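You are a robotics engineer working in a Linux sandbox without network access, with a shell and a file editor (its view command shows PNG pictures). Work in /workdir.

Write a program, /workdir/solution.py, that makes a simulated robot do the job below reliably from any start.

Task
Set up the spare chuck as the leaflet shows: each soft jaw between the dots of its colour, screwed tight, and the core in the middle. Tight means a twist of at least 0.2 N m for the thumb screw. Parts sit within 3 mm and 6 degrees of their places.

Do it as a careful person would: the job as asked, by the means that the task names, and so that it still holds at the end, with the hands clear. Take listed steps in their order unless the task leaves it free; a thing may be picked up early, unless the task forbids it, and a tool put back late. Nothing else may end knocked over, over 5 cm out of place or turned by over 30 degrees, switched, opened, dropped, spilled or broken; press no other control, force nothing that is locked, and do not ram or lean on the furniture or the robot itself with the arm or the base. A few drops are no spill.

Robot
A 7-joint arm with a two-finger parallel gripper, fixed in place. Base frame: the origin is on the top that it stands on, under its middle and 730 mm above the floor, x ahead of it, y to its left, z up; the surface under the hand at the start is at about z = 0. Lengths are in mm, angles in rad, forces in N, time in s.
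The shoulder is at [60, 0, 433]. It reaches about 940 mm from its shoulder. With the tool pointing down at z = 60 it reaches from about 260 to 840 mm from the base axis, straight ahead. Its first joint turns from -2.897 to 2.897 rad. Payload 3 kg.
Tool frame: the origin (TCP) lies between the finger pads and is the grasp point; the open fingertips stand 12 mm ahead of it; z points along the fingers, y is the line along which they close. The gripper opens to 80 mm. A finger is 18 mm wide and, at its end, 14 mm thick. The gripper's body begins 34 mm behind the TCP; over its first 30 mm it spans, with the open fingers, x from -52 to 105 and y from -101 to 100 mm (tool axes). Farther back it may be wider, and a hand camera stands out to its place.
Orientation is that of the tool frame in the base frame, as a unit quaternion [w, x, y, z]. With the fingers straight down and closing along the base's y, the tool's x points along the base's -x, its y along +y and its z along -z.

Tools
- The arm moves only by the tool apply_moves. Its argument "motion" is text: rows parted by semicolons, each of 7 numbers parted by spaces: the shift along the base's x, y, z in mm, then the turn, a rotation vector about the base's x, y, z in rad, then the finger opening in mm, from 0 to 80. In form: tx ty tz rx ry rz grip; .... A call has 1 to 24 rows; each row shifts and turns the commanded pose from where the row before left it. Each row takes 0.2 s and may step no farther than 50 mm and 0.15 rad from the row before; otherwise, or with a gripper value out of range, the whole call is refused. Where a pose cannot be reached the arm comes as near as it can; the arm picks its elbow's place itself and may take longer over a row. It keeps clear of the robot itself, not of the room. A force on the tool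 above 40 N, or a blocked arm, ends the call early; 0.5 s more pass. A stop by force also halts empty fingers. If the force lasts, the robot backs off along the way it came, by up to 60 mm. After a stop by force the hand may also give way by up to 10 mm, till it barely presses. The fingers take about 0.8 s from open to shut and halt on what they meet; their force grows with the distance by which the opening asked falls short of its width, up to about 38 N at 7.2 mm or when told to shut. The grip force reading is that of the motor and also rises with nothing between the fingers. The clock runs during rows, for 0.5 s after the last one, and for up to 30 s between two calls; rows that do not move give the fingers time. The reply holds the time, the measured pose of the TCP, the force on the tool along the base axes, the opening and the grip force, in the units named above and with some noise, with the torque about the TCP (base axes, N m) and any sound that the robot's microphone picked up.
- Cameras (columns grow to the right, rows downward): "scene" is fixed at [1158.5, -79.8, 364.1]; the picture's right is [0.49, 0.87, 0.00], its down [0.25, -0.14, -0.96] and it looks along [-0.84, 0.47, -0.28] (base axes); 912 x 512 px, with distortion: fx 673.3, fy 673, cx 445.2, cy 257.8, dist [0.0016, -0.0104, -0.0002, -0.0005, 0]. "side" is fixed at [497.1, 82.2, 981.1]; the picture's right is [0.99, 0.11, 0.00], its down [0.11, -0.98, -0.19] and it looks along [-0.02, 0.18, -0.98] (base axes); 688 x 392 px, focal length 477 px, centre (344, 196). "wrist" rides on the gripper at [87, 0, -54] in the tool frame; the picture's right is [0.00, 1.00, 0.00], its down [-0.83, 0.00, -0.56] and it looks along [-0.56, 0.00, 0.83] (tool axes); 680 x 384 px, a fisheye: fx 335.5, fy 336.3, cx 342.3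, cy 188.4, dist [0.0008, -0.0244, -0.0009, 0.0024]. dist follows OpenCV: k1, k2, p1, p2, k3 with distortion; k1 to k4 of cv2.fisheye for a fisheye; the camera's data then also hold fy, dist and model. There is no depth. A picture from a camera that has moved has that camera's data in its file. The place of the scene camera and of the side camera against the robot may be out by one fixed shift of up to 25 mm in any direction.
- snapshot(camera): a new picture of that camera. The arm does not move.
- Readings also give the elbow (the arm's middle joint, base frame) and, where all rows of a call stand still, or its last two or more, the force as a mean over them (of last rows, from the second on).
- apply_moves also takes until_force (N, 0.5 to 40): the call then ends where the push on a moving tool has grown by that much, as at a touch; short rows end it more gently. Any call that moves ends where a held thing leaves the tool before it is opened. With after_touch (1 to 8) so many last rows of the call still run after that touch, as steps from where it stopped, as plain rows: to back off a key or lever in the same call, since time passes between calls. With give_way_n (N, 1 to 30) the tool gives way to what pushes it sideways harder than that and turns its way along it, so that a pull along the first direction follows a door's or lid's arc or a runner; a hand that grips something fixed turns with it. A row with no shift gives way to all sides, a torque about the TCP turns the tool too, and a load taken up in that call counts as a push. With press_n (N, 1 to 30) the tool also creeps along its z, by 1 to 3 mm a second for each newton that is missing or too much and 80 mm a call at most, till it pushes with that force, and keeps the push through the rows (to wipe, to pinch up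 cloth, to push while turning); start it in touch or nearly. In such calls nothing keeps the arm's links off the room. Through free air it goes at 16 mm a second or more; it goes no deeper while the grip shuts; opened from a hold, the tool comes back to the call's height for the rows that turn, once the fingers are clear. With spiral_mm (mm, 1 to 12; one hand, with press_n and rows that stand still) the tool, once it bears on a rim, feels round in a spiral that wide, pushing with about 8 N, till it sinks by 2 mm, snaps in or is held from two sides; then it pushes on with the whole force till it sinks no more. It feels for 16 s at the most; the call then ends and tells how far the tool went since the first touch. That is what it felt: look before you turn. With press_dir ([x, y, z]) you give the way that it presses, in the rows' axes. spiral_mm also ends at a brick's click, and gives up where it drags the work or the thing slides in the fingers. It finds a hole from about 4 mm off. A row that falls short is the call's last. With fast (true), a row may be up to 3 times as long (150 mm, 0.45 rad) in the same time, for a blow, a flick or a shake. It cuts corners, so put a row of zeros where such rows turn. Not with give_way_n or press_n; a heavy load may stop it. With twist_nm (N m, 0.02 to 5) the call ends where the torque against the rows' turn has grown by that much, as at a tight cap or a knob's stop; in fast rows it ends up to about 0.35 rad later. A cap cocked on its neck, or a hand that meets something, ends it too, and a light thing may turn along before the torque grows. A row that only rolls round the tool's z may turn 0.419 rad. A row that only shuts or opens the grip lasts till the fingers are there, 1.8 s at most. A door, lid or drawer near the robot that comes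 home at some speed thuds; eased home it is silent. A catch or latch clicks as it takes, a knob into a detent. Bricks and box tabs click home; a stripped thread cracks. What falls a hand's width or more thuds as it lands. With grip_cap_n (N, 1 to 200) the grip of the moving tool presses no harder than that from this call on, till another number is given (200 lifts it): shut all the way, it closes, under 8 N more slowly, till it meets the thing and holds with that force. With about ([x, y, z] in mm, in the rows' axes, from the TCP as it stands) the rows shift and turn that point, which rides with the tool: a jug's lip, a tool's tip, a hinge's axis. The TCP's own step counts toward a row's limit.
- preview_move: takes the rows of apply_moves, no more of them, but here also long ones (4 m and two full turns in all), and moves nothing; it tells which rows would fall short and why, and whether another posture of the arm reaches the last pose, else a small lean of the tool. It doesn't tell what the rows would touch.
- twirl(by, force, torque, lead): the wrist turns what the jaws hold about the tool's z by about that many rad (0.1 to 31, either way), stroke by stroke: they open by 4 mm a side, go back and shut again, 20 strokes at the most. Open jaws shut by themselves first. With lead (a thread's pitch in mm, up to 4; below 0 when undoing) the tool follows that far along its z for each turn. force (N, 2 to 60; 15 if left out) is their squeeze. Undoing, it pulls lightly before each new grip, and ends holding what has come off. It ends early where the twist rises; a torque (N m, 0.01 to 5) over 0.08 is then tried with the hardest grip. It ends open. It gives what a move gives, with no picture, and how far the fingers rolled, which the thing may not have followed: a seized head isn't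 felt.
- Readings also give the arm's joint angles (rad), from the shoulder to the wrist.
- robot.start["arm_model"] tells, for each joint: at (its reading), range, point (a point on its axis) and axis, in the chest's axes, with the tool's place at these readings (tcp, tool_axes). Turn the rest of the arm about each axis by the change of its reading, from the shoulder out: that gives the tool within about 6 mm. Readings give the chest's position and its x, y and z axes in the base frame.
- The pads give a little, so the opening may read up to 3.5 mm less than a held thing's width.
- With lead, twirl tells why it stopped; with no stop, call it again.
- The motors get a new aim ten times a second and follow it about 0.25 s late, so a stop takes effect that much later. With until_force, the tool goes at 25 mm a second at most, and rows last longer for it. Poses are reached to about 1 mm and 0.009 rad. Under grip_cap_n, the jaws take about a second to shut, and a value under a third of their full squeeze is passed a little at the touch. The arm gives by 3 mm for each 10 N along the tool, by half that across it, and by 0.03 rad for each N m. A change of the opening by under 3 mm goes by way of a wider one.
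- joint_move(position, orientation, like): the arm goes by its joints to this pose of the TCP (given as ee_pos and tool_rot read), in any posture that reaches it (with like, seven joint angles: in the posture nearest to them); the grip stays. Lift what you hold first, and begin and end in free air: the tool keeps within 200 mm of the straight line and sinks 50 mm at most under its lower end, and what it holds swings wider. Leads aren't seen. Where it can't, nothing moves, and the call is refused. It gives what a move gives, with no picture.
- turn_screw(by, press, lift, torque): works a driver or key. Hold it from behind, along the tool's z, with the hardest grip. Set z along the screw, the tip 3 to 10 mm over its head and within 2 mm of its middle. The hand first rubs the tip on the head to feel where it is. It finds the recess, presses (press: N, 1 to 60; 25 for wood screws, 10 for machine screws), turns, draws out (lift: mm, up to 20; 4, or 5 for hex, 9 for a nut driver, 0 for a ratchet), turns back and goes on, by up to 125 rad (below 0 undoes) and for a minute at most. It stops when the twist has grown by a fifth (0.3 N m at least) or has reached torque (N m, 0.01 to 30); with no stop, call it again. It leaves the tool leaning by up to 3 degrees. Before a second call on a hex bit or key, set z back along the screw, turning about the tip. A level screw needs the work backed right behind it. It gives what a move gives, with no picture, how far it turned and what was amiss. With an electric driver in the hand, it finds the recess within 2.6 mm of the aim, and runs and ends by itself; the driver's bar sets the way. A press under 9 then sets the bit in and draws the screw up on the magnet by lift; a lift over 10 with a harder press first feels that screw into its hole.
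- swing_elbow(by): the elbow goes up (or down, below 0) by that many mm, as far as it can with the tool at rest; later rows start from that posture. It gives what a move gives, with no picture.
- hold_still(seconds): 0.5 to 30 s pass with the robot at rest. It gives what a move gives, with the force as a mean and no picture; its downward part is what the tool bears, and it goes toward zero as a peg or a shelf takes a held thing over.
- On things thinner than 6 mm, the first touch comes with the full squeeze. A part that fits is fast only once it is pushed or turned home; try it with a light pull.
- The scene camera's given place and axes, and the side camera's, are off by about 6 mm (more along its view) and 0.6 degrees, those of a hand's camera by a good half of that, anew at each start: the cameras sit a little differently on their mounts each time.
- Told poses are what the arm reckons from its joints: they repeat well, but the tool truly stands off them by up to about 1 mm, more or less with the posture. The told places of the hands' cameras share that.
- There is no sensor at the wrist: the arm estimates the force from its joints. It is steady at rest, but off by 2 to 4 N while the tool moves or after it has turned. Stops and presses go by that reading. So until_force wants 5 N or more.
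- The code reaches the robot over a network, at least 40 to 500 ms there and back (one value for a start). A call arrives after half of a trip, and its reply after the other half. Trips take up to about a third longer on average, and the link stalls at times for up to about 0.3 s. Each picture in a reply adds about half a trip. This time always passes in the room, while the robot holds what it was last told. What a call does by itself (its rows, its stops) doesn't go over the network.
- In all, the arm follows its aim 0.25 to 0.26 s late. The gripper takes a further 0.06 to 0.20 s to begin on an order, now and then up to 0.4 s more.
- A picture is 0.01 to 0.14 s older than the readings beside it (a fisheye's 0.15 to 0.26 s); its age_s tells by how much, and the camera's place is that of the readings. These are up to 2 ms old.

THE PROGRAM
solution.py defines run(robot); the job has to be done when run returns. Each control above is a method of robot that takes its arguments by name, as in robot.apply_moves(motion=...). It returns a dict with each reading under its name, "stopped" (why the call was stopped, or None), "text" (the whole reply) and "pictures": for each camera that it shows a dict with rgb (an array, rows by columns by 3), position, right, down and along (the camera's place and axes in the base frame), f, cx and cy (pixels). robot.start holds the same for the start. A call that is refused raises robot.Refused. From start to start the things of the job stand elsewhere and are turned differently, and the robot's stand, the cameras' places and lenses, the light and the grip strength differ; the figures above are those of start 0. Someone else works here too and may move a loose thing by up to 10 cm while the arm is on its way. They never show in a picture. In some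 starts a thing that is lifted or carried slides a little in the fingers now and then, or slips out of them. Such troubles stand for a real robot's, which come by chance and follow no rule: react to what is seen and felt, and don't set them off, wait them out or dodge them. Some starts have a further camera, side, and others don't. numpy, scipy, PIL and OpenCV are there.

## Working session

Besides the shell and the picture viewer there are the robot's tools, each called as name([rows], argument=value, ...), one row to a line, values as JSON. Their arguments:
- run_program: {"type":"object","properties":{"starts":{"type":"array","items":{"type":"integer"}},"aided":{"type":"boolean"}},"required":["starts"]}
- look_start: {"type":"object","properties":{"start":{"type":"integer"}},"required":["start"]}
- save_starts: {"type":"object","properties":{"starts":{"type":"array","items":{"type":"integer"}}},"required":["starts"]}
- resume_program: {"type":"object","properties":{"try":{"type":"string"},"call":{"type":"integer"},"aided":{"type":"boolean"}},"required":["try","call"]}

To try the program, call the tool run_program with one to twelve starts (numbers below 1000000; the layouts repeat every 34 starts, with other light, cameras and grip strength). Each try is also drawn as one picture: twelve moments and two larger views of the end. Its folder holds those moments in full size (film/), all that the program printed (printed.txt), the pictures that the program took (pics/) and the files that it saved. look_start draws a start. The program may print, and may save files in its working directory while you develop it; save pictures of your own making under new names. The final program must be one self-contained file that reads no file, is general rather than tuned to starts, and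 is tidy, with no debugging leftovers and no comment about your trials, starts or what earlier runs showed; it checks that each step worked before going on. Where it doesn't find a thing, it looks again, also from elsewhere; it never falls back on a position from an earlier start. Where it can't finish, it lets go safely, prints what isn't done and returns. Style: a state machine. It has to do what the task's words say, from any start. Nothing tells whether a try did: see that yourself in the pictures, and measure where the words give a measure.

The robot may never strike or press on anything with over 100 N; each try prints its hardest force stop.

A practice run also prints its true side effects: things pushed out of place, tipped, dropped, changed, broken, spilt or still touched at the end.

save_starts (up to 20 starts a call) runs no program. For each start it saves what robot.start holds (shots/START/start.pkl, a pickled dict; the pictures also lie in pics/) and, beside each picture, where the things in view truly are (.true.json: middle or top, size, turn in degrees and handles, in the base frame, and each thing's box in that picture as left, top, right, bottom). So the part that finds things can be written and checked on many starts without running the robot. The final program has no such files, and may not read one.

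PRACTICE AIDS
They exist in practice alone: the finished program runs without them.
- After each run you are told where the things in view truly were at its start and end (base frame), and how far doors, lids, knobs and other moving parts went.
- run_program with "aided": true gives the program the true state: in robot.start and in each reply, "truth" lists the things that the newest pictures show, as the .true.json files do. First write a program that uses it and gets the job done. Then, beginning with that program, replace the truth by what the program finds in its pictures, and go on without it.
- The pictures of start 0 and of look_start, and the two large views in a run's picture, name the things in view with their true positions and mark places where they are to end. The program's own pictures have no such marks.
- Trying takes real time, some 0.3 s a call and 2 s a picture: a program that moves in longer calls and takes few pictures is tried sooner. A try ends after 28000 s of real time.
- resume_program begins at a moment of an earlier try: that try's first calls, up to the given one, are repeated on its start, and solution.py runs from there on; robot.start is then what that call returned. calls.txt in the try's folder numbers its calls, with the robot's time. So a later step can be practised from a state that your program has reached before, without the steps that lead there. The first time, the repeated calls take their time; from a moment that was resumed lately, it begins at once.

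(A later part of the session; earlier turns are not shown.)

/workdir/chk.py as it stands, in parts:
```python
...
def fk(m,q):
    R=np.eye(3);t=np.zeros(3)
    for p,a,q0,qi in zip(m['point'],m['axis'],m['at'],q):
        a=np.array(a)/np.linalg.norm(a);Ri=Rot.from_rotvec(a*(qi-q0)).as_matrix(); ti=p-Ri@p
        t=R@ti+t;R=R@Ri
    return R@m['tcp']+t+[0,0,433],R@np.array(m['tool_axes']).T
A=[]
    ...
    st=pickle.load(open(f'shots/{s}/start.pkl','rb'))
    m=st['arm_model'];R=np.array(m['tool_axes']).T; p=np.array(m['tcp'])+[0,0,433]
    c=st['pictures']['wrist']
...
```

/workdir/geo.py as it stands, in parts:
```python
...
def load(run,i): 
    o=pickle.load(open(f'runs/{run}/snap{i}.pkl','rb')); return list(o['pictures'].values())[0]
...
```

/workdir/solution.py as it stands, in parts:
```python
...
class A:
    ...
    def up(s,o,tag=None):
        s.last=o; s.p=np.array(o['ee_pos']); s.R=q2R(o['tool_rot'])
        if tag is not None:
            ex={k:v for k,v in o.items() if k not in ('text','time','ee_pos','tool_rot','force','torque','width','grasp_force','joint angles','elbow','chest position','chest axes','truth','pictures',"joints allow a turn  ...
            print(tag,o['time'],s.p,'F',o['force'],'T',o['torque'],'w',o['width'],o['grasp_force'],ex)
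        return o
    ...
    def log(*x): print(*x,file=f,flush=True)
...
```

View /workdir/pics/m.png

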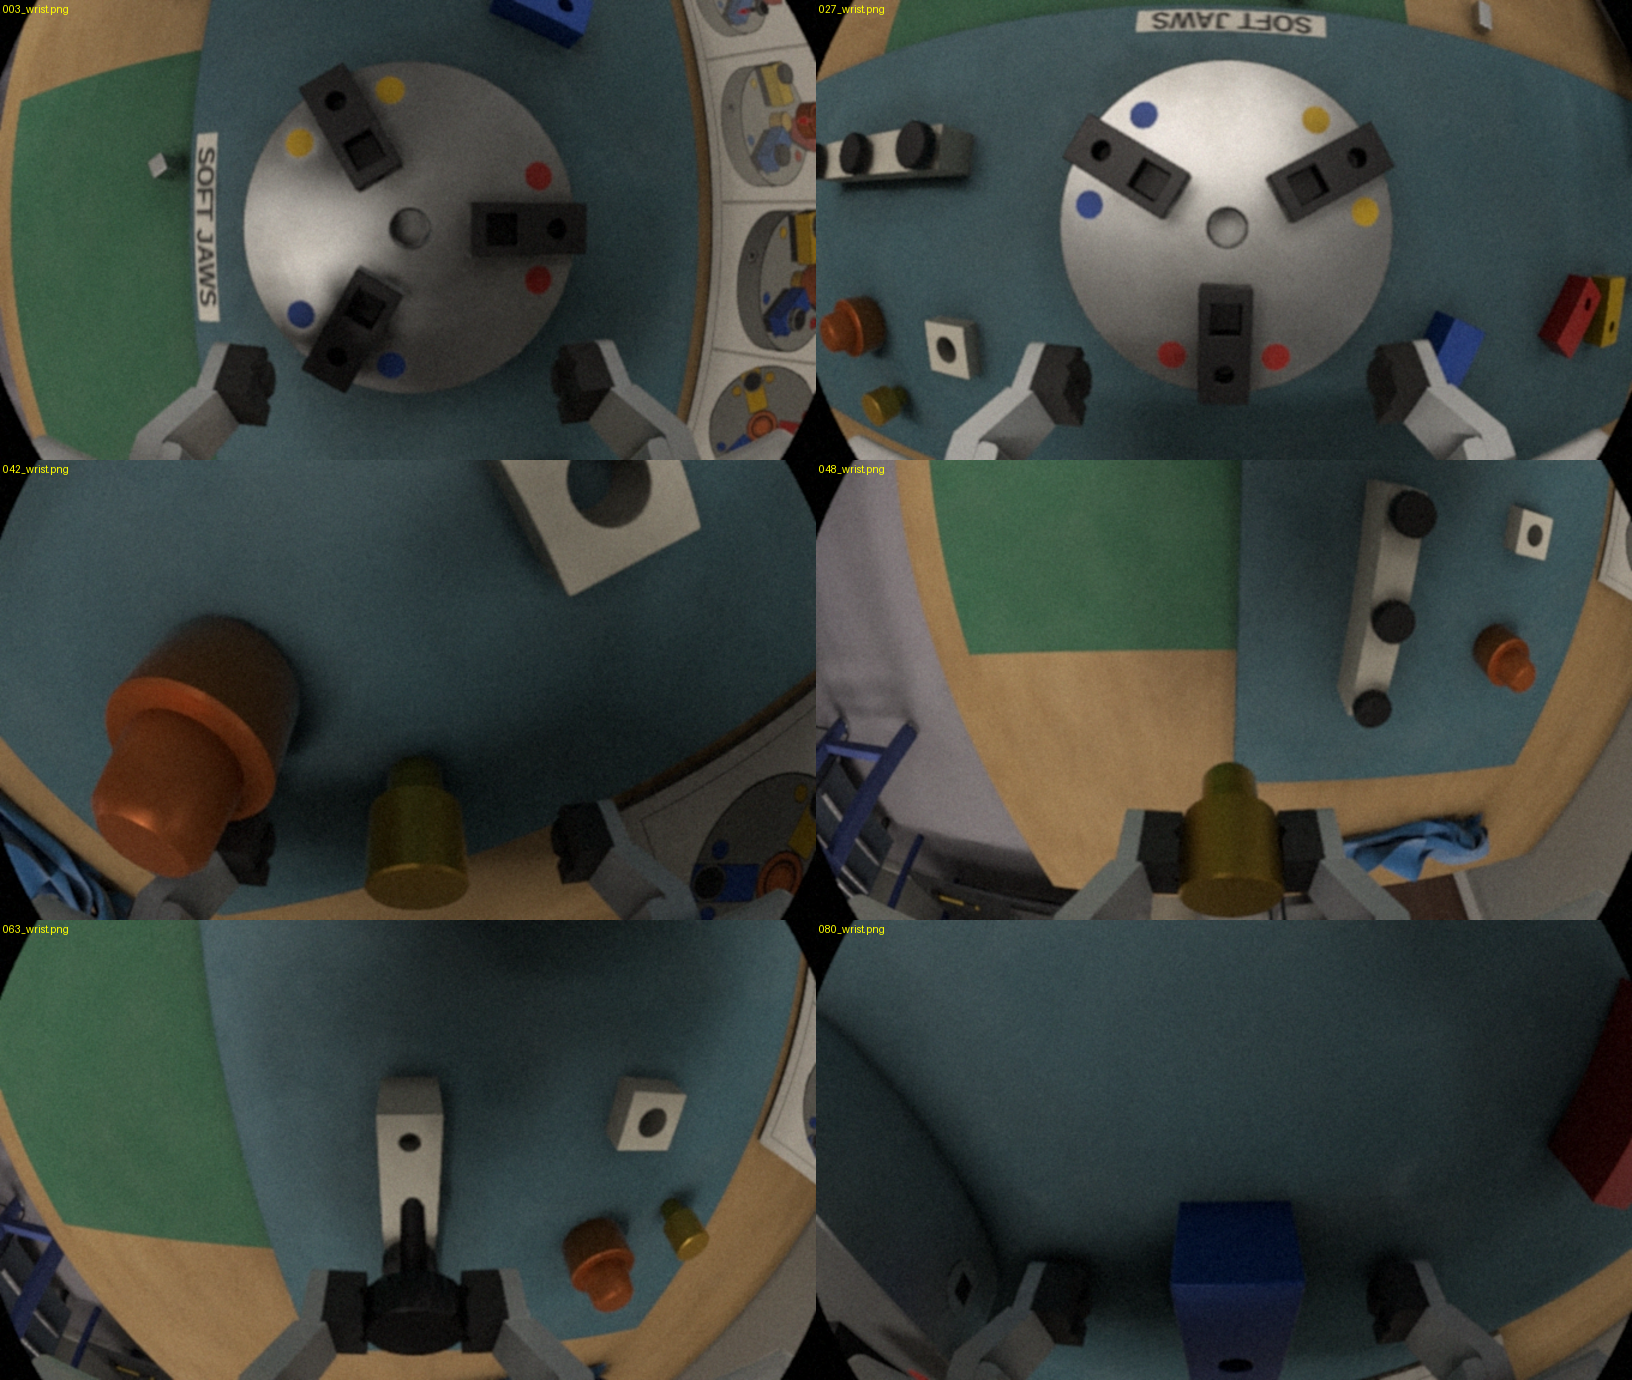

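```bash
mkdir -p /workdir/src && cd /workdir/src && cat > a_geometry.py <<'E'
"""Set up the spare chuck as its leaflet shows.

The parts go in in the leaflet's order: depth stop, tenon blocks, soft jaws, thumb screws, core.
Everything is found with the wrist camera. Lengths are in mm, angles in rad, forces in N, and a
pose is a 4 x 4 matrix in the base frame unless its name says otherwise.
"""
from dataclasses import dataclass, field, replace
from enum import Enum, auto
from functools import lru_cache

import cv2
import numpy as np
from scipy.optimize import least_squares
from scipy.spatial.transform import Rotation

X, Y, Z = np.eye(3)


# ---------------------------------------------------------------------------------------------
# Poses and shapes
# ---------------------------------------------------------------------------------------------

def unit(vector):
    return vector / np.maximum(np.linalg.norm(vector, axis=-1, keepdims=True), 1e-9)


def turn(axis, angle):
    """Rotation matrices about unit axes; both arguments may be arrays."""
    axis, angle = np.asarray(axis, float), np.asarray(angle, float)[..., None, None]
    cross = np.cross(np.eye(3), axis[..., None, :])
    return np.eye(3) + np.sin(angle) * cross + (1 - np.cos(angle)) * (cross @ cross)


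def pose(position=(0, 0, 0), rotation=np.eye(3)):
    position = np.asarray(position, float)
    result = np.zeros(np.broadcast_shapes(position.shape[:-1], rotation.shape[:-2]) + (4, 4))
    result[..., :3, :3], result[..., :3, 3], result[..., 3, 3] = rotation, position, 1
    return result


def shifted(frame, step):
    return pose(frame[..., :3, 3] + step, frame[..., :3, :3])


def nudged(frame, change):
    """The frame after a shift (change[:3]) and a turn about its own origin (change[3:])."""
    return pose(frame[:3, 3] + change[:3], Rotation.from_rotvec(change[3:]).as_matrix() @ frame[:3, :3])


def outward(frame, points):
    """Points given in a frame (or in many frames), expressed in its parent frame."""
    return points @ np.swapaxes(frame[..., :3, :3], -1, -2) + frame[..., None, :3, 3]


def inward(frame, points):
    return (points - frame[:3, 3]) @ frame[:3, :3]


def turn_between(start, end):
    return Rotation.from_matrix(end[..., :3, :3] @ np.swapaxes(start[..., :3, :3], -1, -2)).as_rotvec()


def grid(*ranges):
    """All combinations of the given values, one to a row."""
    return np.stack(np.meshgrid(*ranges, indexing="ij"), -1).reshape(-1, len(ranges))


def circle(radius, centre, count):
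    """Points and tangents of a level circle."""
    angle = (np.arange(count) + 0.5) * 2 * np.pi / count
    radial = np.c_[np.cos(angle), np.sin(angle), np.zeros(count)]
    return np.asarray(centre) + radius * radial, np.cross(Z, radial)


def line(start, end, count):
    """Points and tangents of a straight edge, its corners left out."""
    start, end = np.asarray(start, float), np.asarray(end, float)
    points = start + np.linspace(0, 1, count + 2)[1:-1, None] * (end - start)
    return points, np.tile(unit(end - start), (count, 1))


def joined(edges):
    return tuple(np.concatenate(column) for column in zip(*edges))


def square(side, centre, count):
    corners = np.asarray(centre) + side / 2 * np.array([X + Y, Y - X, -X - Y, X - Y])
    return joined([line(corners[i - 1], corners[i], count) for i in range(4)])


def overlap_of_slabs(start, step, half):
    """Where, as a share of its step, a ray enters and leaves the region |coordinate| < half."""
    step = np.where(np.abs(step) < 1e-9, 1e-9, step)
    near, far = (-half - start) / step, (half - start) / step
    return np.minimum(near, far), np.maximum(near, far)


class Box:
    def __init__(self, x, y, z, frame=pose()):
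        low, high = np.sort([x, y, z]).T
        self.half = (high - low) / 2
        self.frame = frame @ pose((high + low) / 2)

    def distance(self, points):
        excess = np.abs(inward(self.frame, points)) - self.half
        return np.linalg.norm(np.maximum(excess, 0), axis=-1) + np.minimum(excess.max(-1), 0)

    def hides(self, eye, points):
        start = inward(self.frame, eye)
        enter, leave = overlap_of_slabs(start, inward(self.frame, points) - start, self.half - 0.2)
        return np.maximum(enter.max(-1), 0) < np.minimum(leave.min(-1), 1)

    def surface(self, spacing):
        points = grid(*[np.linspace(-1, 1, int(np.ceil(2 * h / spacing)) + 1) for h in self.half])
        return outward(self.frame, points[np.abs(points).max(1) == 1] * self.half)

    def edges(self, eye, spacing):
        edges = []
        for axis in range(3):
            count = int(np.clip(2 * self.half[axis] / spacing, 3, 30))
            for corner in grid((-1, 1), (-1, 1)):
                ends = [np.insert(corner, axis, end) * self.half for end in (-1, 1)]
                edges.append(line(*outward(self.frame, np.array(ends)), count))
        return joined(edges)


class Barrel:
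    """An upright cylinder, or a cone if the radius at its top differs."""

    def __init__(self, z, radius, top_radius=None, at=(0, 0)):
        self.centre, self.half = np.array([*at, np.mean(z)]), (z[1] - z[0]) / 2
        self.radii = np.array([radius, top_radius or radius])

    def radius_at(self, height):
        return np.interp(height, (-self.half, self.half), self.radii)

    def distance(self, points):
        local = points - self.centre
        radial = np.hypot(local[..., 0], local[..., 1]) - self.radius_at(local[..., 2])
        axial = np.abs(local[..., 2]) - self.half
        return np.hypot(np.maximum(radial, 0), np.maximum(axial, 0)) + np.minimum(np.maximum(radial, axial), 0)

    def hides(self, eye, points):
        start, step = eye - self.centre, points - eye
        enter, leave = overlap_of_slabs(start[2], step[..., 2], self.half - 0.2)
        nearest = -(step[..., :2] @ start[:2]) / np.maximum((step[..., :2] ** 2).sum(-1), 1e-9)
        enter, leave = np.maximum(enter, 0), np.minimum(leave, 1)
        passing = start + np.clip(nearest, enter, leave)[..., None] * step
        inside = np.hypot(passing[..., 0], passing[..., 1]) < self.radius_at(passing[..., 2]) - 0.2
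        return (enter < leave) & inside

    def surface(self, spacing):
        heights = np.linspace(-self.half, self.half, int(np.ceil(2 * self.half / spacing)) + 1)
        rings = [(self.radius_at(height), height) for height in heights]
        rings += [(radius, height) for rim, height in zip(self.radii, (-self.half, self.half))
                  for radius in np.arange(rim - spacing, 0, -spacing)]
        return np.concatenate([circle(radius, self.centre + height * Z, max(int(6.3 * radius / spacing), 4))[0]
                               for radius, height in rings])

    def edges(self, eye, spacing):
        ends = self.centre + np.outer((-self.half, self.half), Z)
        edges = [circle(radius, end, int(np.clip(6.3 * radius / spacing, 8, 90)))
                 for radius, end in zip(self.radii, ends)]
        away = (eye - self.centre)[:2]
        lean = np.diff(self.radii)[0] / (2 * self.half) * (eye - self.centre)[2]
        spread = (self.radii.mean() + lean) / max(np.linalg.norm(away), 1e-6)
        if abs(spread) < 1:
            for side in (-1, 1):
                radial = turn(Z, np.arctan2(away[1], away[0]) + side * np.arccos(spread)) @ X
                edges.append(line(*(ends + np.outer(self.radii, radial)), max(int(2 * self.half / spacing), 2)))
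        return joined(edges)


class Shape:
    """A union of solids, with the outlines of its holes and dots as marks."""

    def __init__(self, *solids, marks=()):
        self.solids, self.marks = solids, list(marks)

    def distance(self, points):
        return np.min([solid.distance(points) for solid in self.solids], axis=0)

    def hides(self, eye, points):
        return np.any([solid.hides(eye, points) for solid in self.solids], axis=0)

    @lru_cache(maxsize=None)
    def surface(self, spacing):
        points = np.concatenate([solid.surface(spacing) for solid in self.solids])
        return points[self.distance(points) > -0.1]

    def edges(self, eye, spacing):
        """Points and tangents of the edges, outlines and marks that show from a place."""
        points, tangents = joined([solid.edges(eye, spacing) for solid in self.solids] + self.marks)
        shown = ~self.hides(eye, points)
        return points[shown], tangents[shown]


@dataclass(eq=False)
class Body:
    shape: Shape
    pose: np.ndarray

    @property
    def position(self):
        return self.pose[:3, 3]

    def distance(self, points):
        return self.shape.distance(inward(self.pose, points))

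    def hides(self, eye, points):
        return self.shape.hides(inward(self.pose, eye), inward(self.pose, points))


E
cat > b_kit.py <<'E'
# ---------------------------------------------------------------------------------------------
# The kit. The chuck's and the board's frames lie on the table under the chuck's axis, with y
# towards the leaflet; a part's frame lies in its middle, with z up as it is fitted.
# ---------------------------------------------------------------------------------------------

BOARD_TOP, RACK_TOP, CHUCK_FACE, MASTER_TOP = 8.0, 42.0, 48.0, 62.0
STATIONS = {colour: pose(rotation=turn(Z, np.radians(angle)))
            for colour, angle in (("red", 90), ("yellow", 210), ("blue", 330))}
DOT_RADIUS = 6.25
DOTS = {colour: outward(station, np.array([[57.4, -23.3, 48.2], [57.4, 23.3, 48.2]]))
        for colour, station in STATIONS.items()}


def station_marks(colour):
    points, tangents = joined([square(13, (37, 0, MASTER_TOP), 4), circle(4.2, (61, 0, MASTER_TOP), 8)])
    station = STATIONS[colour]
    return joined([(outward(station, points), tangents @ station[:3, :3].T)]
                  + [circle(DOT_RADIUS, dot, 20) for dot in DOTS[colour]])


CHUCK = Shape(Barrel((BOARD_TOP, CHUCK_FACE), 75),
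              *[Box((24, 75), (-11, 11), (CHUCK_FACE, MASTER_TOP), station) for station in STATIONS.values()],
              marks=[circle(9, CHUCK_FACE * Z, 16)] + [station_marks(colour) for colour in STATIONS])
SHEET = Box((-420, 420), (-130, 190), (0, BOARD_TOP))
BOARD = Shape(SHEET, Box((156, 314), (-53, -27), (BOARD_TOP, RACK_TOP)), Box((153, 187), (63, 97), (BOARD_TOP, 23)))
LEAFLET_AND_WALL = Shape(Box((-235, 235), (0, 200), (-20, 305), pose((0, 203, 0), turn(X, np.radians(-28)))),
                         Box((-1500, 1500), (400, 600), (0, 1500)))
TABLE = Shape(Box((-2000, 2000), (-2000, 2000), (-200, 0)))
STAND = Shape(Box((-200, 147.5), (-130, 215), (70, 100)), Barrel((0, 70), 150, at=(-10, 30)),
              Barrel((100, 300), 85, at=(60, 0)), Barrel((100, 1200), 30, at=(-160, 175)))

ROUND = [turn(Z, angle) for angle in np.arange(24) * np.pi / 12]
SQUARE = [turn(Z, angle) @ turn(X, flip) for angle in np.arange(4) * np.pi / 2 for flip in (0, np.pi)]
ON_SIDE, ON_END, INVERTED = turn(X, np.pi / 2), turn(Y, np.pi / 2), turn(X, np.pi)


@dataclass(eq=False)
class Kind:
    name: str
    colour: str
    shape: Shape
    symmetries: list    # turns that leave the part the same
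    rests: list         # the ways it can stand or lie
    holds: list         # where the pads may take it, the best place first
    entry: float        # how far it sinks from the rim of its seat
    finger_floor: float  # fingertips stay above this height on the part, so that it can go in

    @property
    def is_round(self):
        return self.symmetries is ROUND


STOP = Kind("depth stop", "brass", Shape(Barrel((-20, -4), 8), Barrel((-4, 20), 12.25)),
            ROUND, [np.eye(3), ON_SIDE, INVERTED], [(0, 0, 10)], 16, 7)
TENON = Kind("tenon block", "steel", Shape(Box((-6, 6), (-6, 6), (-11, 11))),
             SQUARE, [np.eye(3), ON_SIDE], [(0, 0, 3)], 10, -1)
JAW_SHAPE = Shape(Box((-27, 27), (-13, 13), (-12, 12)),
                  marks=[circle(4.5, (12, 0, 12), 16), circle(4.5, (12, 0, -12), 16), square(14, (-12, 0, -12), 5)])
JAWS = {colour: Kind(f"{colour} soft jaw", colour, JAW_SHAPE, [np.eye(3)],
                     [np.eye(3), ON_SIDE, ON_SIDE.T, INVERTED, ON_END, ON_END.T],
                     [(-4, 0, 2), (-16, 0, 2), (12, 0, 2)], 12, -12) for colour in STATIONS}
SCREW = Kind("thumb screw", "black", Shape(Barrel((-24, 9), 3.75), Barrel((9, 24), 12.25)),
             ROUND, [np.eye(3), turn(X, np.radians(76)), INVERTED], [(0, 0, 18)], 26, 10.5)
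CORE = Kind("core", "copper", Shape(Barrel((-26.5, 3.5), 21.5), Barrel((3.5, 23), 14.75, 12.5),
                                    Barrel((23, 26.5), 12.5, 9.5)),
            ROUND, [np.eye(3), ON_SIDE, INVERTED], [(0, 0, -2)], 14, -10.5)


@dataclass(eq=False)
class Part(Body):
    kind: Kind


@dataclass(eq=False)
class Seat:
    """One step of the leaflet: a kind of part and its place in the chuck's frame."""
    name: str
    kind: Kind
    place: np.ndarray
    filled: bool = False


def leaflet_steps():
    """The seats, step by step; within a step their order is free."""
    def at(colour, radius, height):
        return STATIONS[colour] @ pose((radius, 0, height))

    return [[Seat("depth stop", STOP, pose((0, 0, 52)))],
            [Seat(f"tenon block at {colour}", TENON, at(colour, 37, 63)) for colour in STATIONS],
            [Seat(f"{colour} soft jaw", JAWS[colour], at(colour, 49, 74)) for colour in STATIONS],
            [Seat(f"thumb screw at {colour}", SCREW, at(colour, 61, 84)) for colour in STATIONS],
            [Seat("core", CORE, pose((0, 0, 98.5)))]]


E
cat > c_arm.py <<'E'
# ---------------------------------------------------------------------------------------------
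# The arm and its hand
# ---------------------------------------------------------------------------------------------

CAMERA_PLACE = np.array([86.6, 0.0, -53.2])
CAMERA_SLANT = np.radians(34.2)
PAD_CORNERS = np.array([[-9, 0, 12], [9, 0, 12], [9, 0, -10], [-9, 0, -10]], float)
LINK_RADIUS = 62


@lru_cache(maxsize=None)
def hand_shape(opening):
    """The hand in the tool frame, for an opening in whole mm."""
    solids = [Box((-32, 32), (-102, 102), (-105, -34)), Box((-52, -32), (-17, 17), (-80, -37)),
              Box((32, 108), (-22, 22), (-82, -39)), Barrel((-250, -105), 48)]
    for side in (-1, 1):
        solids += [Box((-x, x), side * (opening / 2 + np.array(y)), z)
                   for x, y, z in ((9, (0, 15), (-10, 12)), (10, (5, 22), (-22, -10)), (11, (10, 30), (-34, -22)))]
    return Shape(*solids)


@lru_cache(maxsize=None)
def hand_points(opening):
    solids = hand_shape(opening).solids
    return np.concatenate([solid.surface(spacing) for solid, spacing in zip(solids, [22, 17, 20, 40] + [9] * 6)])


def tool_rotation(heading, pitch):
    """Fingers down and the camera facing along the heading; a pitch above 0 raises the camera."""
    return turn(Z, heading) @ np.diag([-1.0, 1.0, -1.0]) @ turn(Y, pitch)


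def tilt_of(tool):
    return np.arccos(np.clip(-tool[..., 2, 2], -1, 1))


class Kinematics:
    """Forward and inverse kinematics for many postures at a time."""

    def __init__(self, start):
        model, chest = start["arm_model"], np.array(start["chest position"])
        self.zero = np.array(model["at"])
        self.low, self.high = np.array(model["range"]).T
        self.points, self.axes = chest + model["point"], unit(np.array(model["axis"]))
        self.tool = pose(chest + model["tcp"], Rotation.from_matrix(np.transpose(model["tool_axes"])).as_matrix())
        self.shoulder = self.points[0]

    def forward(self, angles):
        """The tool's poses, and a point and the direction of each joint's axis."""
        turns = turn(self.axes, angles - self.zero)
        steps = pose(self.points - (turns @ self.points[:, :, None])[..., 0], turns)
        chain = [steps[:, 0]]
        for joint in range(1, 7):
            chain.append(chain[-1] @ steps[:, joint])
        chain = np.stack(chain, 1)
        points = (chain[..., :3, :3] @ self.points[:, :, None])[..., 0] + chain[..., :3, 3]
        return chain[:, -1] @ self.tool, points, (chain[..., :3, :3] @ self.axes[:, :, None])[..., 0]

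    def seed(self, tools):
        wrist = tools[:, :3, 3] - 200 * tools[:, :3, 2] - self.shoulder
        azimuth, reach = np.arctan2(wrist[:, 1], wrist[:, 0]), np.hypot(wrist[:, 0], wrist[:, 1])
        roll = azimuth - np.arctan2(-tools[:, 1, 1], tools[:, 0, 1]) + np.pi / 2 - np.pi
        middle = (self.low[6] + self.high[6]) / 2
        zero = np.zeros(len(tools))
        return np.c_[azimuth, np.interp(reach, (250, 750), (-0.1, 1.0)), zero,
                     np.interp(reach, (250, 750), (2.8, 1.2)), zero, zero + 0.8,
                     (roll - middle + np.pi) % (2 * np.pi) - np.pi + middle]

    def solve(self, tools, seeds=None):
        """Postures with the elbow up and the joints off their stops, and whether each reaches its pose."""
        angles = np.clip(self.seed(tools) if seeds is None else seeds, self.low, self.high)
        for remaining in range(30, -1, -1):
            reached, points, axes = self.forward(angles)
            error = np.c_[(tools[:, :3, 3] - reached[:, :3, 3]) / 300, turn_between(reached, tools)]
            if not remaining:
                return angles, np.linalg.norm(error, axis=1) < 0.004
            columns = np.concatenate([np.cross(axes, reached[:, None, :3, 3] - points) / 300, axes], 2)
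            jacobian = np.swapaxes(columns, 1, 2)
            wish = np.maximum(self.low + 0.3 - angles, 0) - np.maximum(angles - self.high + 0.3, 0)
            wish -= angles * (0, 0, 0.4, 0, 0.03, 0, 0)
            wish *= remaining > 4
            rest = error[..., None] - jacobian @ wish[..., None]
            step = wish + (columns @ np.linalg.solve(jacobian @ columns + 0.002 * np.eye(6), rest))[..., 0]
            step /= np.maximum(np.abs(step).max(1, keepdims=True) / 0.4, 1)
            angles = np.clip(angles + step, self.low, self.high)

    def slack(self, angles):
        """How far postures are from a joint's stop and from the fully stretched arm."""
        stops = np.minimum(angles - self.low, self.high - angles).min(-1)
        return np.minimum(stops, angles[..., 3] - 0.55)

    def links(self, angles):
        """Centres of balls of LINK_RADIUS that cover the forearm and the wrist."""
        points = self.forward(angles)[1]
        share = np.linspace(0, 1, 5)[:, None]
        return points[:, None, 3] * (1 - share) + points[:, None, 5] * share


E
cd .. && cat > build.sh <<'E'
#!/bin/sh
# build.sh [extra files...] : concatenates the modules (and extras) into solution.py
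cat src/[a-z]_*.py "$@" > solution.py && cp solution.py lib.py
E
chmod +x build.sh && ./build.sh && python3 - <<'E'
from lib import *
import pickle,time
np.set_printoptions(precision=2,suppress=True,linewidth=200)
st=pickle.load(open('shots/0/start.pkl','rb'))
K=Kinematics(st)
print(K.forward(np.array([st['joint angles']]))[0])
print(np.abs(turn(Z,.3)-Rotation.from_rotvec([0,0,.3]).as_matrix()).max())
T=pose(np.array([[491,69.4,275.8]]),tool_rotation(np.array([0.,1,-1,2]),0))
print(K.seed(T)); print(K.solve(T))
print(len(hand_points(40)))
for r in (190,220,260,300,400,500,600,700,760,800,850):
    g=grid(np.radians([-20,0,15,30,45]),np.arange(24)*np.pi/12)
    T=pose((60+r*np.cos(.6),r*np.sin(.6),30),tool_rotation(g[:,1]+.6,g[:,0]))
    t=time.time();q,ok=K.solve(T);dt=time.time()-t
    s=K.slack(q)
    print(r,' '.join(''.join('#' if o and x>.15 else '+' if o and x>.05 else '.' for o,x in zip(a,b)) for a,b in zip(ok.reshape(5,24),s.reshape(5,24))),round(dt,2))
E
```

```text
[[[ -1.     0.    -0.   490.69]
  [  0.     1.     0.    69.67]
  [  0.     0.    -1.   275.9 ]
  [  0.     0.     0.     1.  ]]]
1.1102230246251565e-16
[[ 0.16  0.31  0.    2.2   0.    0.8   0.16]
 [ 0.16  0.31  0.    2.2   0.    0.8   1.16]
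 [ 0.16  0.31  0.    2.2   0.    0.8  -0.84]
 [ 0.16  0.31  0.    2.2   0.    0.8   2.16]]
(array([[ 0.16, -0.06,  0.  ,  2.6 , -0.  ,  0.6 ,  0.16],
       [ 0.16, -0.06,  0.  ,  2.6 ,  0.  ,  0.6 , -0.84],
       [ 0.16, -0.06, -0.  ,  2.6 , -0.  ,  0.6 ,  1.16],
       [ 0.01, -0.05,  0.15,  2.59,  0.02,  0.62,  2.08]]), array([ True,  True,  True, False]))
535
190 ....+#+++++++++##++..... ....#................... ++++++..........###.++++ ##########+.....######## ##########+++...######## 0.02
220 ....+#+++#########+..... ....#................... +###+++.........###+++++ ###########.....######## ###########++...######## 0.02
260 ....+##############+.... ++++++++++++++++++++++++ #######+........######## ###########.....######## ###########+....######## 0.02
300 .....###############.... ######################## ########+.......######## ########+.......######## ###########+....######## 0.02
400 ...+..###############+.. ######################## ##########+++++######### #########.......######## ###########.....######## 0.02
500 ####.###########+####### ######################## ######################## ##########+....######### ##########......######## 0.02
600 ####.##########+.+###### ###############+######## ######################## ############+########### ##########+....+######## 0.02
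700 ####.#########+..+###### ###############.######## ###############.######## ....###########.#####... .....######+.+#.####.... 0.02
760 ####.##...........###### ##############+.+####### .....+########+.###+.... ......########+.###..... .......#######+.##...... 0.02
800 ####................+### ........................ .........#####.......... ........######..#....... ........######..#....... 0.02
850 ........................ ........................ ........................ ........................ ........................ 0.02
```

```bash
cd /workdir && python3 - <<'E'
import re
s=open('src/c_arm.py').read()
s=s.replace("roll = azimuth - np.arctan2(-tools[:, 1, 1], tools[:, 0, 1]) + np.pi / 2 - np.pi","roll = azimuth - np.arctan2(-tools[:, 0, 1], tools[:, 1, 1])")
open('src/c_arm.py','w').write(s)
E
./build.sh && python3 - <<'E'
from lib import *
import pickle,time
np.set_printoptions(precision=2,suppress=True,linewidth=200)
st=pickle.load(open('shots/0/start.pkl','rb'))
K=Kinematics(st)
for r in (190,220,260,300,400,500,600,700,760,800,830,850):
    g=grid(np.radians([-20,0,15,30,45]),np.arange(24)*np.pi/12)
    T=pose((60+r*np.cos(.6),r*np.sin(.6),40),tool_rotation(g[:,1]+.6,g[:,0]))
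    t=time.time();q,ok=K.solve(T);dt=time.time()-t
    s=K.slack(q)
    print(r,' '.join(''.join('#' if o and x>.15 else '+' if o and x>.05 else '-' if o else '.' for o,x in zip(a,b)) for a,b in zip(ok.reshape(5,24),s.reshape(5,24))),round(dt,2))
    if r in(500,): print(q[4*24:5*24:2])
E
```

```text
190 ...##++-++++++++++...... ........................ +++----...........----++ ##########+...+######### ##########++.++######### 0.02
220 ....##+++########++.-... --------------...------- +++++++...........++++++ ###########...########## ##########++..+######### 0.02
260 .....##############+.... ++++++++++++++++++++++++ ######++.........++##### ###########...########## ###########+..########## 0.02
300 ....+###############+... ######################## ########+.......+####### ##########.....######### ###########+..########## 0.02
400 ..-###################-. ######################## ##########+++++######### #########-.....+######## ###########....######### 0.02
500 ################+####### ######################## ######################## ##########+...-######### ##########.....######### 0.02
[[ 0.6   1.01 -0.    1.58 -0.    1.34  0.  ]
 [ 0.72  0.98 -0.02  1.65 -0.29  1.26 -0.22]
 [ 0.82  0.9  -0.05  1.84 -0.62  1.06 -0.37]
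 [ 0.86  0.82 -0.08  2.04 -1.07  0.83 -0.4 ]
 [ 0.84  0.77 -0.1   2.16 -1.7   0.67 -0.28]
 [ 1.43  1.15 -0.51  2.37  0.42 -0.58 -2.3 ]
 [ 0.6   1.    0.    2.46 -0.   -0.58 -3.14]
 [ 0.05  1.06  0.24  2.34 -0.61 -0.58 -3.59]
 [ 0.36  0.77  0.1   2.16  1.7   0.67  0.29]
 [ 0.34  0.82  0.08  2.04  1.07  0.83  0.4 ]
 [ 0.38  0.9   0.05  1.84  0.62  1.06  0.37]
 [ 0.48  0.98  0.02  1.65  0.29  1.26  0.22]]
600 ###############+-+###### ###############+######## ######################## ############+########### ##########-....######### 0.02
700 ##############+-.+###### ###############-######## ######################## ...-#################-.. .....######+-+######.... 0.02
760 #######-.........-###### ##############+.+####### .....#########++####.... ......########+####..... .......###########...... 0.02
800 #####...............#### ........................ ........+#####--+....... ........######-##....... ........######.##....... 0.02
830 #+.....................+ ........................ ........................ .........-####.-........ .........#####.#........ 0.02
850 ........................ ........................ ........................ ...........---.......... ..........-+++.......... 0.02
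```

```bash
cd /workdir/src && cat > d_scene.py <<'E'
# ---------------------------------------------------------------------------------------------
# What is known of the bench
# ---------------------------------------------------------------------------------------------

FAR = 45.0              # clearances are not worked out beyond this
TALLEST_LOOSE = 62.0    # no loose part stands higher above the table


class Scene:
    def __init__(self):
        self.table, self.stand = Body(TABLE, pose()), Body(STAND, pose())
        self.board = self.chuck = None
        self.loose = []
        self.steps = leaflet_steps()

    @property
    def seats(self):
        return [seat for step in self.steps for seat in step]

    def fitted(self, seat):
        return Part(seat.kind.shape, self.chuck.pose @ seat.place, seat.kind)

    def obstacles(self, without=None):
        """Everything that stands above the table."""
        bodies = [self.stand] + self.loose
        if self.chuck:
            bodies += [self.board, self.chuck, Body(LEAFLET_AND_WALL, self.board.pose)]
            bodies += [self.fitted(seat) for seat in self.seats if seat.filled]
        return [body for body in bodies if body is not without]

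    def ground_under(self, points):
        """Height of the table or of the board's sheet."""
        local = inward(self.board.pose, points) * (1, 1, 0) + Z
        return np.where(SHEET.distance(local) < 0, BOARD_TOP, 0.0)

    def clearance(self, points, without=None, padding=0.0):
        """For each set of points (the last axis but one), how near it comes to anything."""
        nearest = points[..., 2] - padding
        for body in self.obstacles(without):
            if isinstance(body, Part) or body is self.chuck:
                size = 100 if body is self.chuck else 35
                near = np.abs(points - body.position).max(-1) < size + FAR + np.max(padding)
                gap = np.full(near.shape, np.inf)
                gap[near] = body.distance(points[near])
            else:
                gap = body.distance(points)
            nearest = np.minimum(nearest, gap - padding)
        return np.minimum(nearest.min(-1), FAR)

    def in_sight(self, eye, points, without=None):
        return ~np.any([body.hides(eye, points) for body in self.obstacles(without)], axis=0)


E
cat > e_pictures.py <<'E'
# ---------------------------------------------------------------------------------------------
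# Pictures
# ---------------------------------------------------------------------------------------------

def sample(image, pixels):
    """Bilinear values of an image at pixels (column, row) of any shape."""
    flat = pixels.reshape(-1, 2).astype(np.float32)
    rows = np.resize(flat, (len(flat) // 512 + 1, 512, 2))
    values = cv2.remap(image, rows, None, cv2.INTER_LINEAR, borderMode=cv2.BORDER_REPLICATE)
    return values.reshape((-1,) + image.shape[2:])[:len(flat)].reshape(pixels.shape[:-1] + image.shape[2:])


class Picture:
    """A picture of the wrist camera. All pictures share one mount: the camera's error in its own frame."""

    def __init__(self, data, mount, hand):
        axes = Rotation.from_matrix(np.c_[data["right"], data["down"], data["along"]]).as_matrix()
        self.told, self.mount, self.hand = pose(data["position"], axes), mount, hand
        self.focal, self.middle = np.array([data["f"], data["fy"]]), np.array([data["cx"], data["cy"]])
        self.lens = np.r_[np.asarray(data["dist"])[::-1], 1]
        self.rgb = data["rgb"].astype(np.float32)
        self.size = np.array(self.rgb.shape[1::-1])
        self.tone = np.log(cv2.GaussianBlur(self.rgb, (0, 0), 0.9) + 12)
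        dx, dy = (cv2.Sobel(self.tone, -1, *order, scale=1 / 8) for order in ((1, 0), (0, 1)))
        self.tensor = np.dstack([(dx * dx).mean(2), (dx * dy).mean(2), (dy * dy).mean(2)])

    @property
    def camera(self):
        return self.told @ nudged(pose(), self.mount)

    @property
    def eye(self):
        return self.camera[:3, 3]

    def project(self, points):
        local = inward(self.camera, points)
        radius = np.maximum(np.hypot(local[..., 0], local[..., 1]), 1e-9)
        angle = np.arctan2(radius, local[..., 2])
        scale = angle * np.polyval(self.lens, angle ** 2) / radius
        return self.middle + self.focal * local[..., :2] * scale[..., None]

    def frames(self, points):
        """Which points fall on the lit part of the picture."""
        pixels = self.project(points)
        return (np.all((pixels > 4) & (pixels < self.size - 5), -1)
                & (np.linalg.norm((pixels - self.middle) / self.focal, axis=-1) < 0.98))

    def shows(self, points, obstacles):
        eye = self.eye
        return self.frames(points) & ~np.any([body.hides(eye, points) for body in obstacles + self.hand], axis=0)

    def scale_at(self, point):
        """mm to a pixel."""
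        return np.linalg.norm(point - self.eye) / self.focal[0]

    def contrast(self, pixels, normals):
        """By how much the picture changes more across an edge than along it."""
        xx, xy, yy = np.moveaxis(sample(self.tensor, pixels), -1, 0)
        across = xx * normals[..., 0] ** 2 + 2 * xy * normals[..., 0] * normals[..., 1] + yy * normals[..., 1] ** 2
        return np.sqrt(np.maximum(across, 0)) - np.sqrt(np.maximum(xx + yy - across, 0))

    def outline(self, body, obstacles):
        """A body's visible edge points in its own frame, their pixels and the edges' normals there."""
        points, tangents = body.shape.edges(inward(body.pose, self.eye), 4 * self.scale_at(body.position))
        shown = self.shows(outward(body.pose, points), obstacles)
        points, tangents = points[shown], tangents[shown]
        pixels = self.project(outward(body.pose, points))
        along = unit(self.project(outward(body.pose, points + 0.1 * tangents)) - pixels)
        return points, pixels, along[:, ::-1] * (1, -1)


@dataclass
class Matches:
    """Edge points of a body, and where a picture shows each of them."""
    picture: Picture
    points: np.ndarray
    pixels: np.ndarray
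    normals: np.ndarray
    weights: np.ndarray

    def errors(self, frame):
        miss = ((self.picture.project(outward(frame, self.points)) - self.pixels) * self.normals).sum(1)
        return self.weights * miss / (1 + miss ** 2) ** 0.4


def match_edges(picture, body, obstacles, reach):
    """Look across each edge of a body, up to reach pixels far, for the edge in the picture."""
    points, pixels, normals = picture.outline(body, obstacles)
    steps = np.arange(-reach, reach + 0.1, 0.5)
    contrast = picture.contrast(pixels[:, None] + steps[:, None] * normals[:, None], normals[:, None])
    before, middle, after = contrast[:, :-2], contrast[:, 1:-1], contrast[:, 2:]
    merit = np.where((middle >= before) & (middle > after), middle, 0) * np.exp(-(steps[1:-1] / reach) ** 2)
    rows, best = np.arange(len(points)), merit.argmax(1)
    before, middle, after = before[rows, best], middle[rows, best], after[rows, best]
    offset = steps[best + 1] + 0.25 * np.clip((after - before) / np.maximum(2 * middle - before - after, 1e-9), -1, 1)
    weights = np.clip(merit[rows, best] / 0.05 - 0.15, 0, 1)
    return Matches(picture, points, pixels + offset[:, None] * normals, normals, weights)


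def fit_edges(body, pictures, obstacles, freedom, reaches=(4, 2.5, 2)):
    """Move a body till its edges lie on those in the pictures.

    The rows of freedom are the ways it may move (shift and turn), each as long as it is likely to.
    """
    start, change = body.pose, np.zeros(len(freedom))
    for reach in reaches:
        matches = [match_edges(picture, body, obstacles, reach) for picture in pictures]

        def errors(trial):
            frame = nudged(start, trial @ freedom)
            return np.concatenate([match.errors(frame) for match in matches] + [trial])

        change = least_squares(errors, change, max_nfev=8).x
        body = replace(body, pose=nudged(start, change @ freedom))
    return body


def on_the_level(shift, twist):
    return np.diag([shift, shift, 0, 0, 0, twist])[[0, 1, 5]]


# ---------------------------------------------------------------------------------------------
# Finding the chuck and calibrating the camera on it
# ---------------------------------------------------------------------------------------------

DOT_TINTS = {"red": (1, -0.5, -0.5), "yellow": (0.4, 0.4, -0.8), "blue": (-0.6, -0.4, 1)}


def find_dots(picture, around, reach):
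    """The chuck's pose that best explains the coloured dots in a square of the bench, and how well (0 to 6)."""
    cell = 2.0 if reach > 200 else 1.0
    steps = np.arange(-reach, reach, cell)
    plane = (grid(steps, steps, [0]) + (*around[:2], CHUCK_FACE)).reshape(len(steps), len(steps), 3)
    tone, framed = sample(picture.tone, picture.project(plane)), picture.frames(plane)
    spot = cv2.GaussianBlur(tone, (0, 0), 2.5 / cell)
    ring = np.round(circle(11 / cell, (0, 0, 0), 8)[0][:, :2]).astype(int)
    maps, places = {}, []
    for colour, tint in DOT_TINTS.items():
        shade = spot @ np.float32(tint)
        surround = np.sort([np.roll(shade, step, (0, 1)) for step in ring], axis=0)[-2]
        maps[colour] = np.clip(shade - surround, 0, None) * framed
        peaks = np.where(maps[colour] == cv2.dilate(maps[colour], np.ones((7, 7))), maps[colour], 0)
        for peak in plane.reshape(-1, 3)[np.argsort(-peaks.ravel())[:25]]:
            turns = turn(Z, np.arange(120) * np.pi / 60)
            places += [pose((peak - turns @ dot) * (1, 1, 0), turns) for dot in DOTS[colour]]
    places = np.concatenate(places)
    score = sum(np.tanh(sample(maps[colour], (outward(places, dots) - plane[0, 0])[..., 1::-1] / cell) / 0.25).sum(1)
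                for colour, dots in DOTS.items())
    return places[score.argmax()], score.max()


def calibrate(pictures, chucks, mount):
    """Fit the chuck's pose and the camera's mount (changed in place) to pictures with a rough chuck each.

    Returns the chuck and the share of its edge points that were met.
    """
    freedom, spread = np.diag([20, 20, 0.5, 0, 0, 0.1])[[0, 1, 2, 5]], np.repeat([4, 0.01], 3)
    chucks = [fit_edges(chuck, [picture], [], on_the_level(5, 0.05)) for picture, chuck in zip(pictures, chucks)]
    start, unknown = chucks[0].pose, np.zeros(10)
    for reach in (3, 2.5, 2, 2):
        matches = [match_edges(picture, chuck, [], reach) for picture, chuck in zip(pictures, chucks)]

        def errors(trial):
            mount[:] = trial[4:] * spread
            frame = nudged(start, trial[:4] @ freedom)
            return np.concatenate([match.errors(frame) for match in matches] + [trial])

        unknown = least_squares(errors, unknown, max_nfev=30).x
        misses = errors(unknown)[:-10]
        chucks = [Body(CHUCK, nudged(start, unknown[:4] @ freedom))] * len(pictures)
    weights = np.concatenate([match.weights for match in matches])
    return chucks[0], np.mean((weights > 0.2) & (np.abs(misses) < 0.75 * weights))


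E
cd .. && ./build.sh && cat > viz.py <<'E'
from lib import *
import pickle
np.set_printoptions(precision=2,suppress=True,linewidth=200)
def draw(pic,bodies,obst=[],scale=2,crop=None,gamma=.7):
    im=(255*np.clip(pic.rgb/max(np.percentile(pic.rgb,99),60),0,1)**gamma).astype(np.uint8)
    im=cv2.resize(im,None,fx=scale,fy=scale,interpolation=cv2.INTER_CUBIC)
    for b in bodies:
        _,px,_=pic.outline(b,[o for o in obst if o is not b])
        for p in px: cv2.circle(im,tuple(int(v) for v in np.round(((p+.5)*scale-.5)*8)),8,(0,255,0),-1,cv2.LINE_AA,3)
    if crop is not None:
        c,h=crop; c=np.round((c+.5)*scale).astype(int); h=int(h*scale)
        im=cv2.copyMakeBorder(im,h,h,h,h,cv2.BORDER_CONSTANT); c=np.clip(c,0,[im.shape[1]-2*h,im.shape[0]-2*h]); im=im[c[1]:c[1]+2*h,c[0]:c[0]+2*h]
    return np.ascontiguousarray(im)
def save(ims,cols=2,name='pics/m.png',labels=None):
    ims=[i.copy() for i in ims]
    for i,l in zip(ims,labels or []): cv2.putText(i,str(l),(2,12),0,.42,(255,255,0),1,cv2.LINE_AA)
    while len(ims)%cols: ims.append(np.zeros_like(ims[0]))
    cv2.imwrite(name,np.vstack([np.hstack(ims[i:i+cols]) for i in range(0,len(ims),cols)])[...,::-1])
E
python3 - <<'E'
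from viz import *
import time
mount=np.zeros(6);P=[];C=[]
for i in range(7):
    o=pickle.load(open(f'runs/004_start0/snap{i}.pkl','rb'));l=o['last']
    T=pose(l['ee_pos'],Rotation.from_quat(l['tool_rot'],scalar_first=True).as_matrix())
    p=Picture(o['pictures']['wrist'],mount,[Body(hand_shape(80),T)]);P.append(p)
    t=time.time();f,s=find_dots(p,(470,290),110);print(f[:2,3],np.degrees(np.arctan2(f[1,0],f[0,0])),s,time.time()-t);C.append(Body(CHUCK,f))
t=time.time();f,s=find_dots(P[0],(470,290),800);print(f[:2,3],s,time.time()-t)
t=time.time();c,sh=calibrate(P,C,mount);print(c.position,np.degrees(np.arctan2(c.pose[1,0],c.pose[0,0])),mount[:3],mount[3:]*1000,sh,time.time()-t)
print(np.load('cal0.npy'))
save([draw(P[i],[c,Body(BOARD,c.pose)],[c]) for i in (0,3)],1)
E
```

```text
[471.3 289.6] 0.0 5.9517765 0.030849456787109375
[470.64 289.52] 0.0 5.9242363 0.028839826583862305
[472.06 290.88] 0.0 5.9618816 0.026430606842041016
[469.94 291.88] 0.0 5.9271097 0.0268251895904541
[468.64 291.52] 0.0 5.951638 0.026077985763549805
[467.94 289.88] 0.0 5.9271255 0.026174545288085938
[469.64 291.52] 0.0 5.913535 0.026386737823486328
[471.36 290.52] 5.9480023 0.32421398162841797
[471.3 289.6   0. ] 0.0 [0. 0. 0.] [0. 0. 0.] nan 0.1757657527923584
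[ -1.3   -3.3   -0.88  -0.01   0.01   0.01 469.83 290.17  48.29  -0.    57.37  23.3 ]
numpy/_core/fromnumeric.py:3860: RuntimeWarning: Mean of empty slice.
  return _methods._mean(a, axis=axis, dtype=dtype,
numpy/_core/_methods.py:144: RuntimeWarning: invalid value encountered in scalar divide
  ret = ret.dtype.type(ret / rcount)
```

View /workdir/pics/m.png

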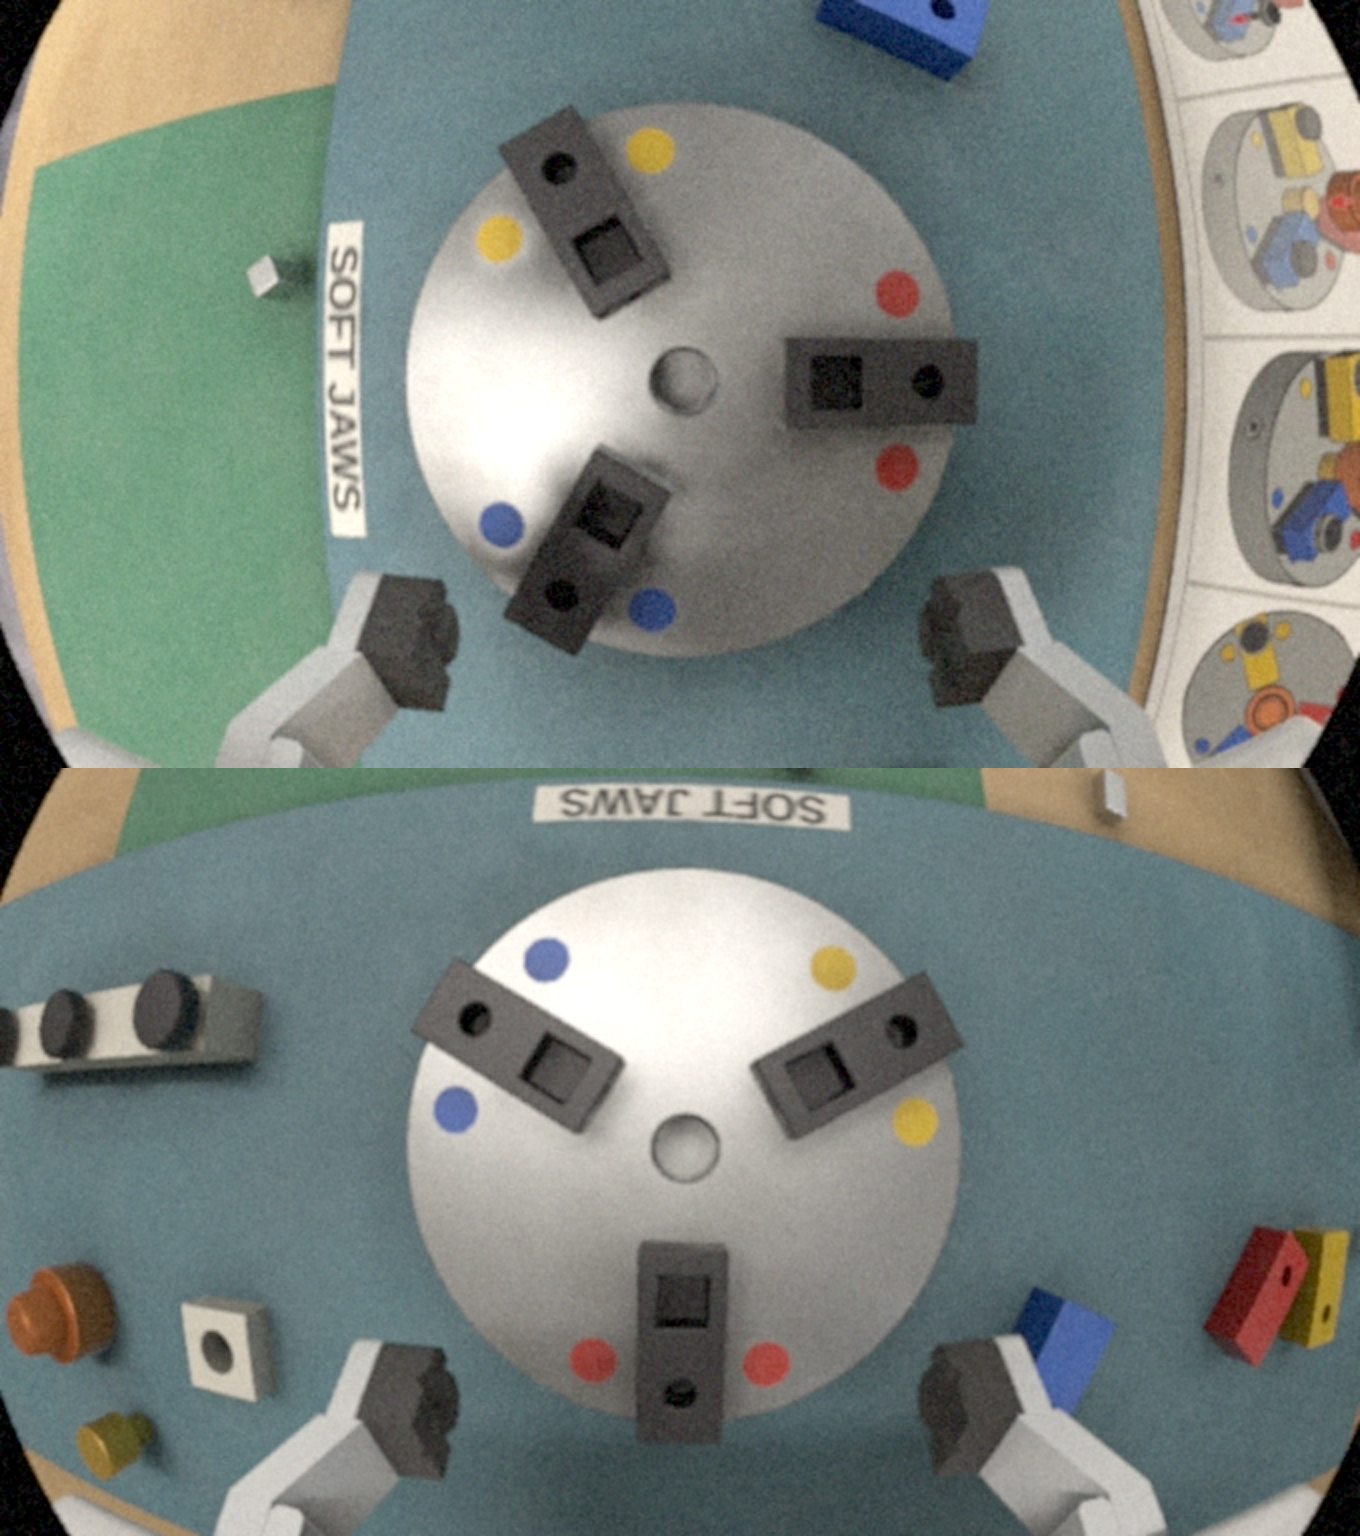

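```bash
cd /workdir && python3 - <<'E'
s=open('src/c_arm.py').read()
old=s[s.index("@lru_cache(maxsize=None)\ndef hand_shape"):s.index("def tool_rotation")]
new='''PALM = Box((-32, 32), (-102, 102), (-105, -34))
HAND_BODY = Shape(PALM, Box((-52, -32), (-17, 17), (-80, -37)), Box((32, 108), (-22, 22), (-82, -39)),
                  Barrel((-250, -105), 48))


@lru_cache(maxsize=None)
def fingers(opening):
    """The fingers in the tool frame, for an opening in whole mm."""
    sections = ((9, (0, 15), (-10, 12)), (10, (5, 22), (-22, -10)), (11, (10, 30), (-34, -22)))
    return Shape(*[Box((-x, x), side * (opening / 2 + np.array(y)), z) for side in (-1, 1) for x, y, z in sections])


def hand_points(opening):
    return np.concatenate([fingers(round(opening)).surface(9), HAND_BODY.surface(24)])


def hand_in_view(tool, opening):
    return [Body(fingers(round(opening)), tool), Body(Shape(PALM), tool)]


'''
s=s.replace(old,new).replace("LINK_RADIUS = 62\n\n\nPALM","LINK_RADIUS = 62\nPALM")
open('src/c_arm.py','w').write(s)
E
./build.sh; cat > t1.py <<'E'
from viz import *
import time
mount=np.zeros(6);P=[];C=[]
for i in range(7):
    o=pickle.load(open(f'runs/004_start0/snap{i}.pkl','rb'));l=o['last']
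    T=pose(l['ee_pos'],Rotation.from_quat(l['tool_rot'],scalar_first=True).as_matrix())
    p=Picture(o['pictures']['wrist'],mount,hand_in_view(T,80));P.append(p)
    f,s=find_dots(p,(470,290),110);C.append(Body(CHUCK,f))
t=time.time();c,sh=calibrate(P,C,mount);print(c.position,np.degrees(np.arctan2(c.pose[1,0],c.pose[0,0])),mount[:3],mount[3:]*1000,sh,time.time()-t)
print(np.load('cal0.npy'),len(hand_points(40)))
save([draw(P[i],[c,Body(BOARD,c.pose)],[c]) for i in (1,3)],1)
E
python3 t1.py
```

```text
[469.81 290.19  -0.76] -0.3749310809304256 [-0.97 -3.27 -0.32] [-8.9   6.11  9.52] 0.7435219460602855 0.6075875759124756
[ -1.3   -3.3   -0.88  -0.01   0.01   0.01 469.83 290.17  48.29  -0.    57.37  23.3 ] 520
```

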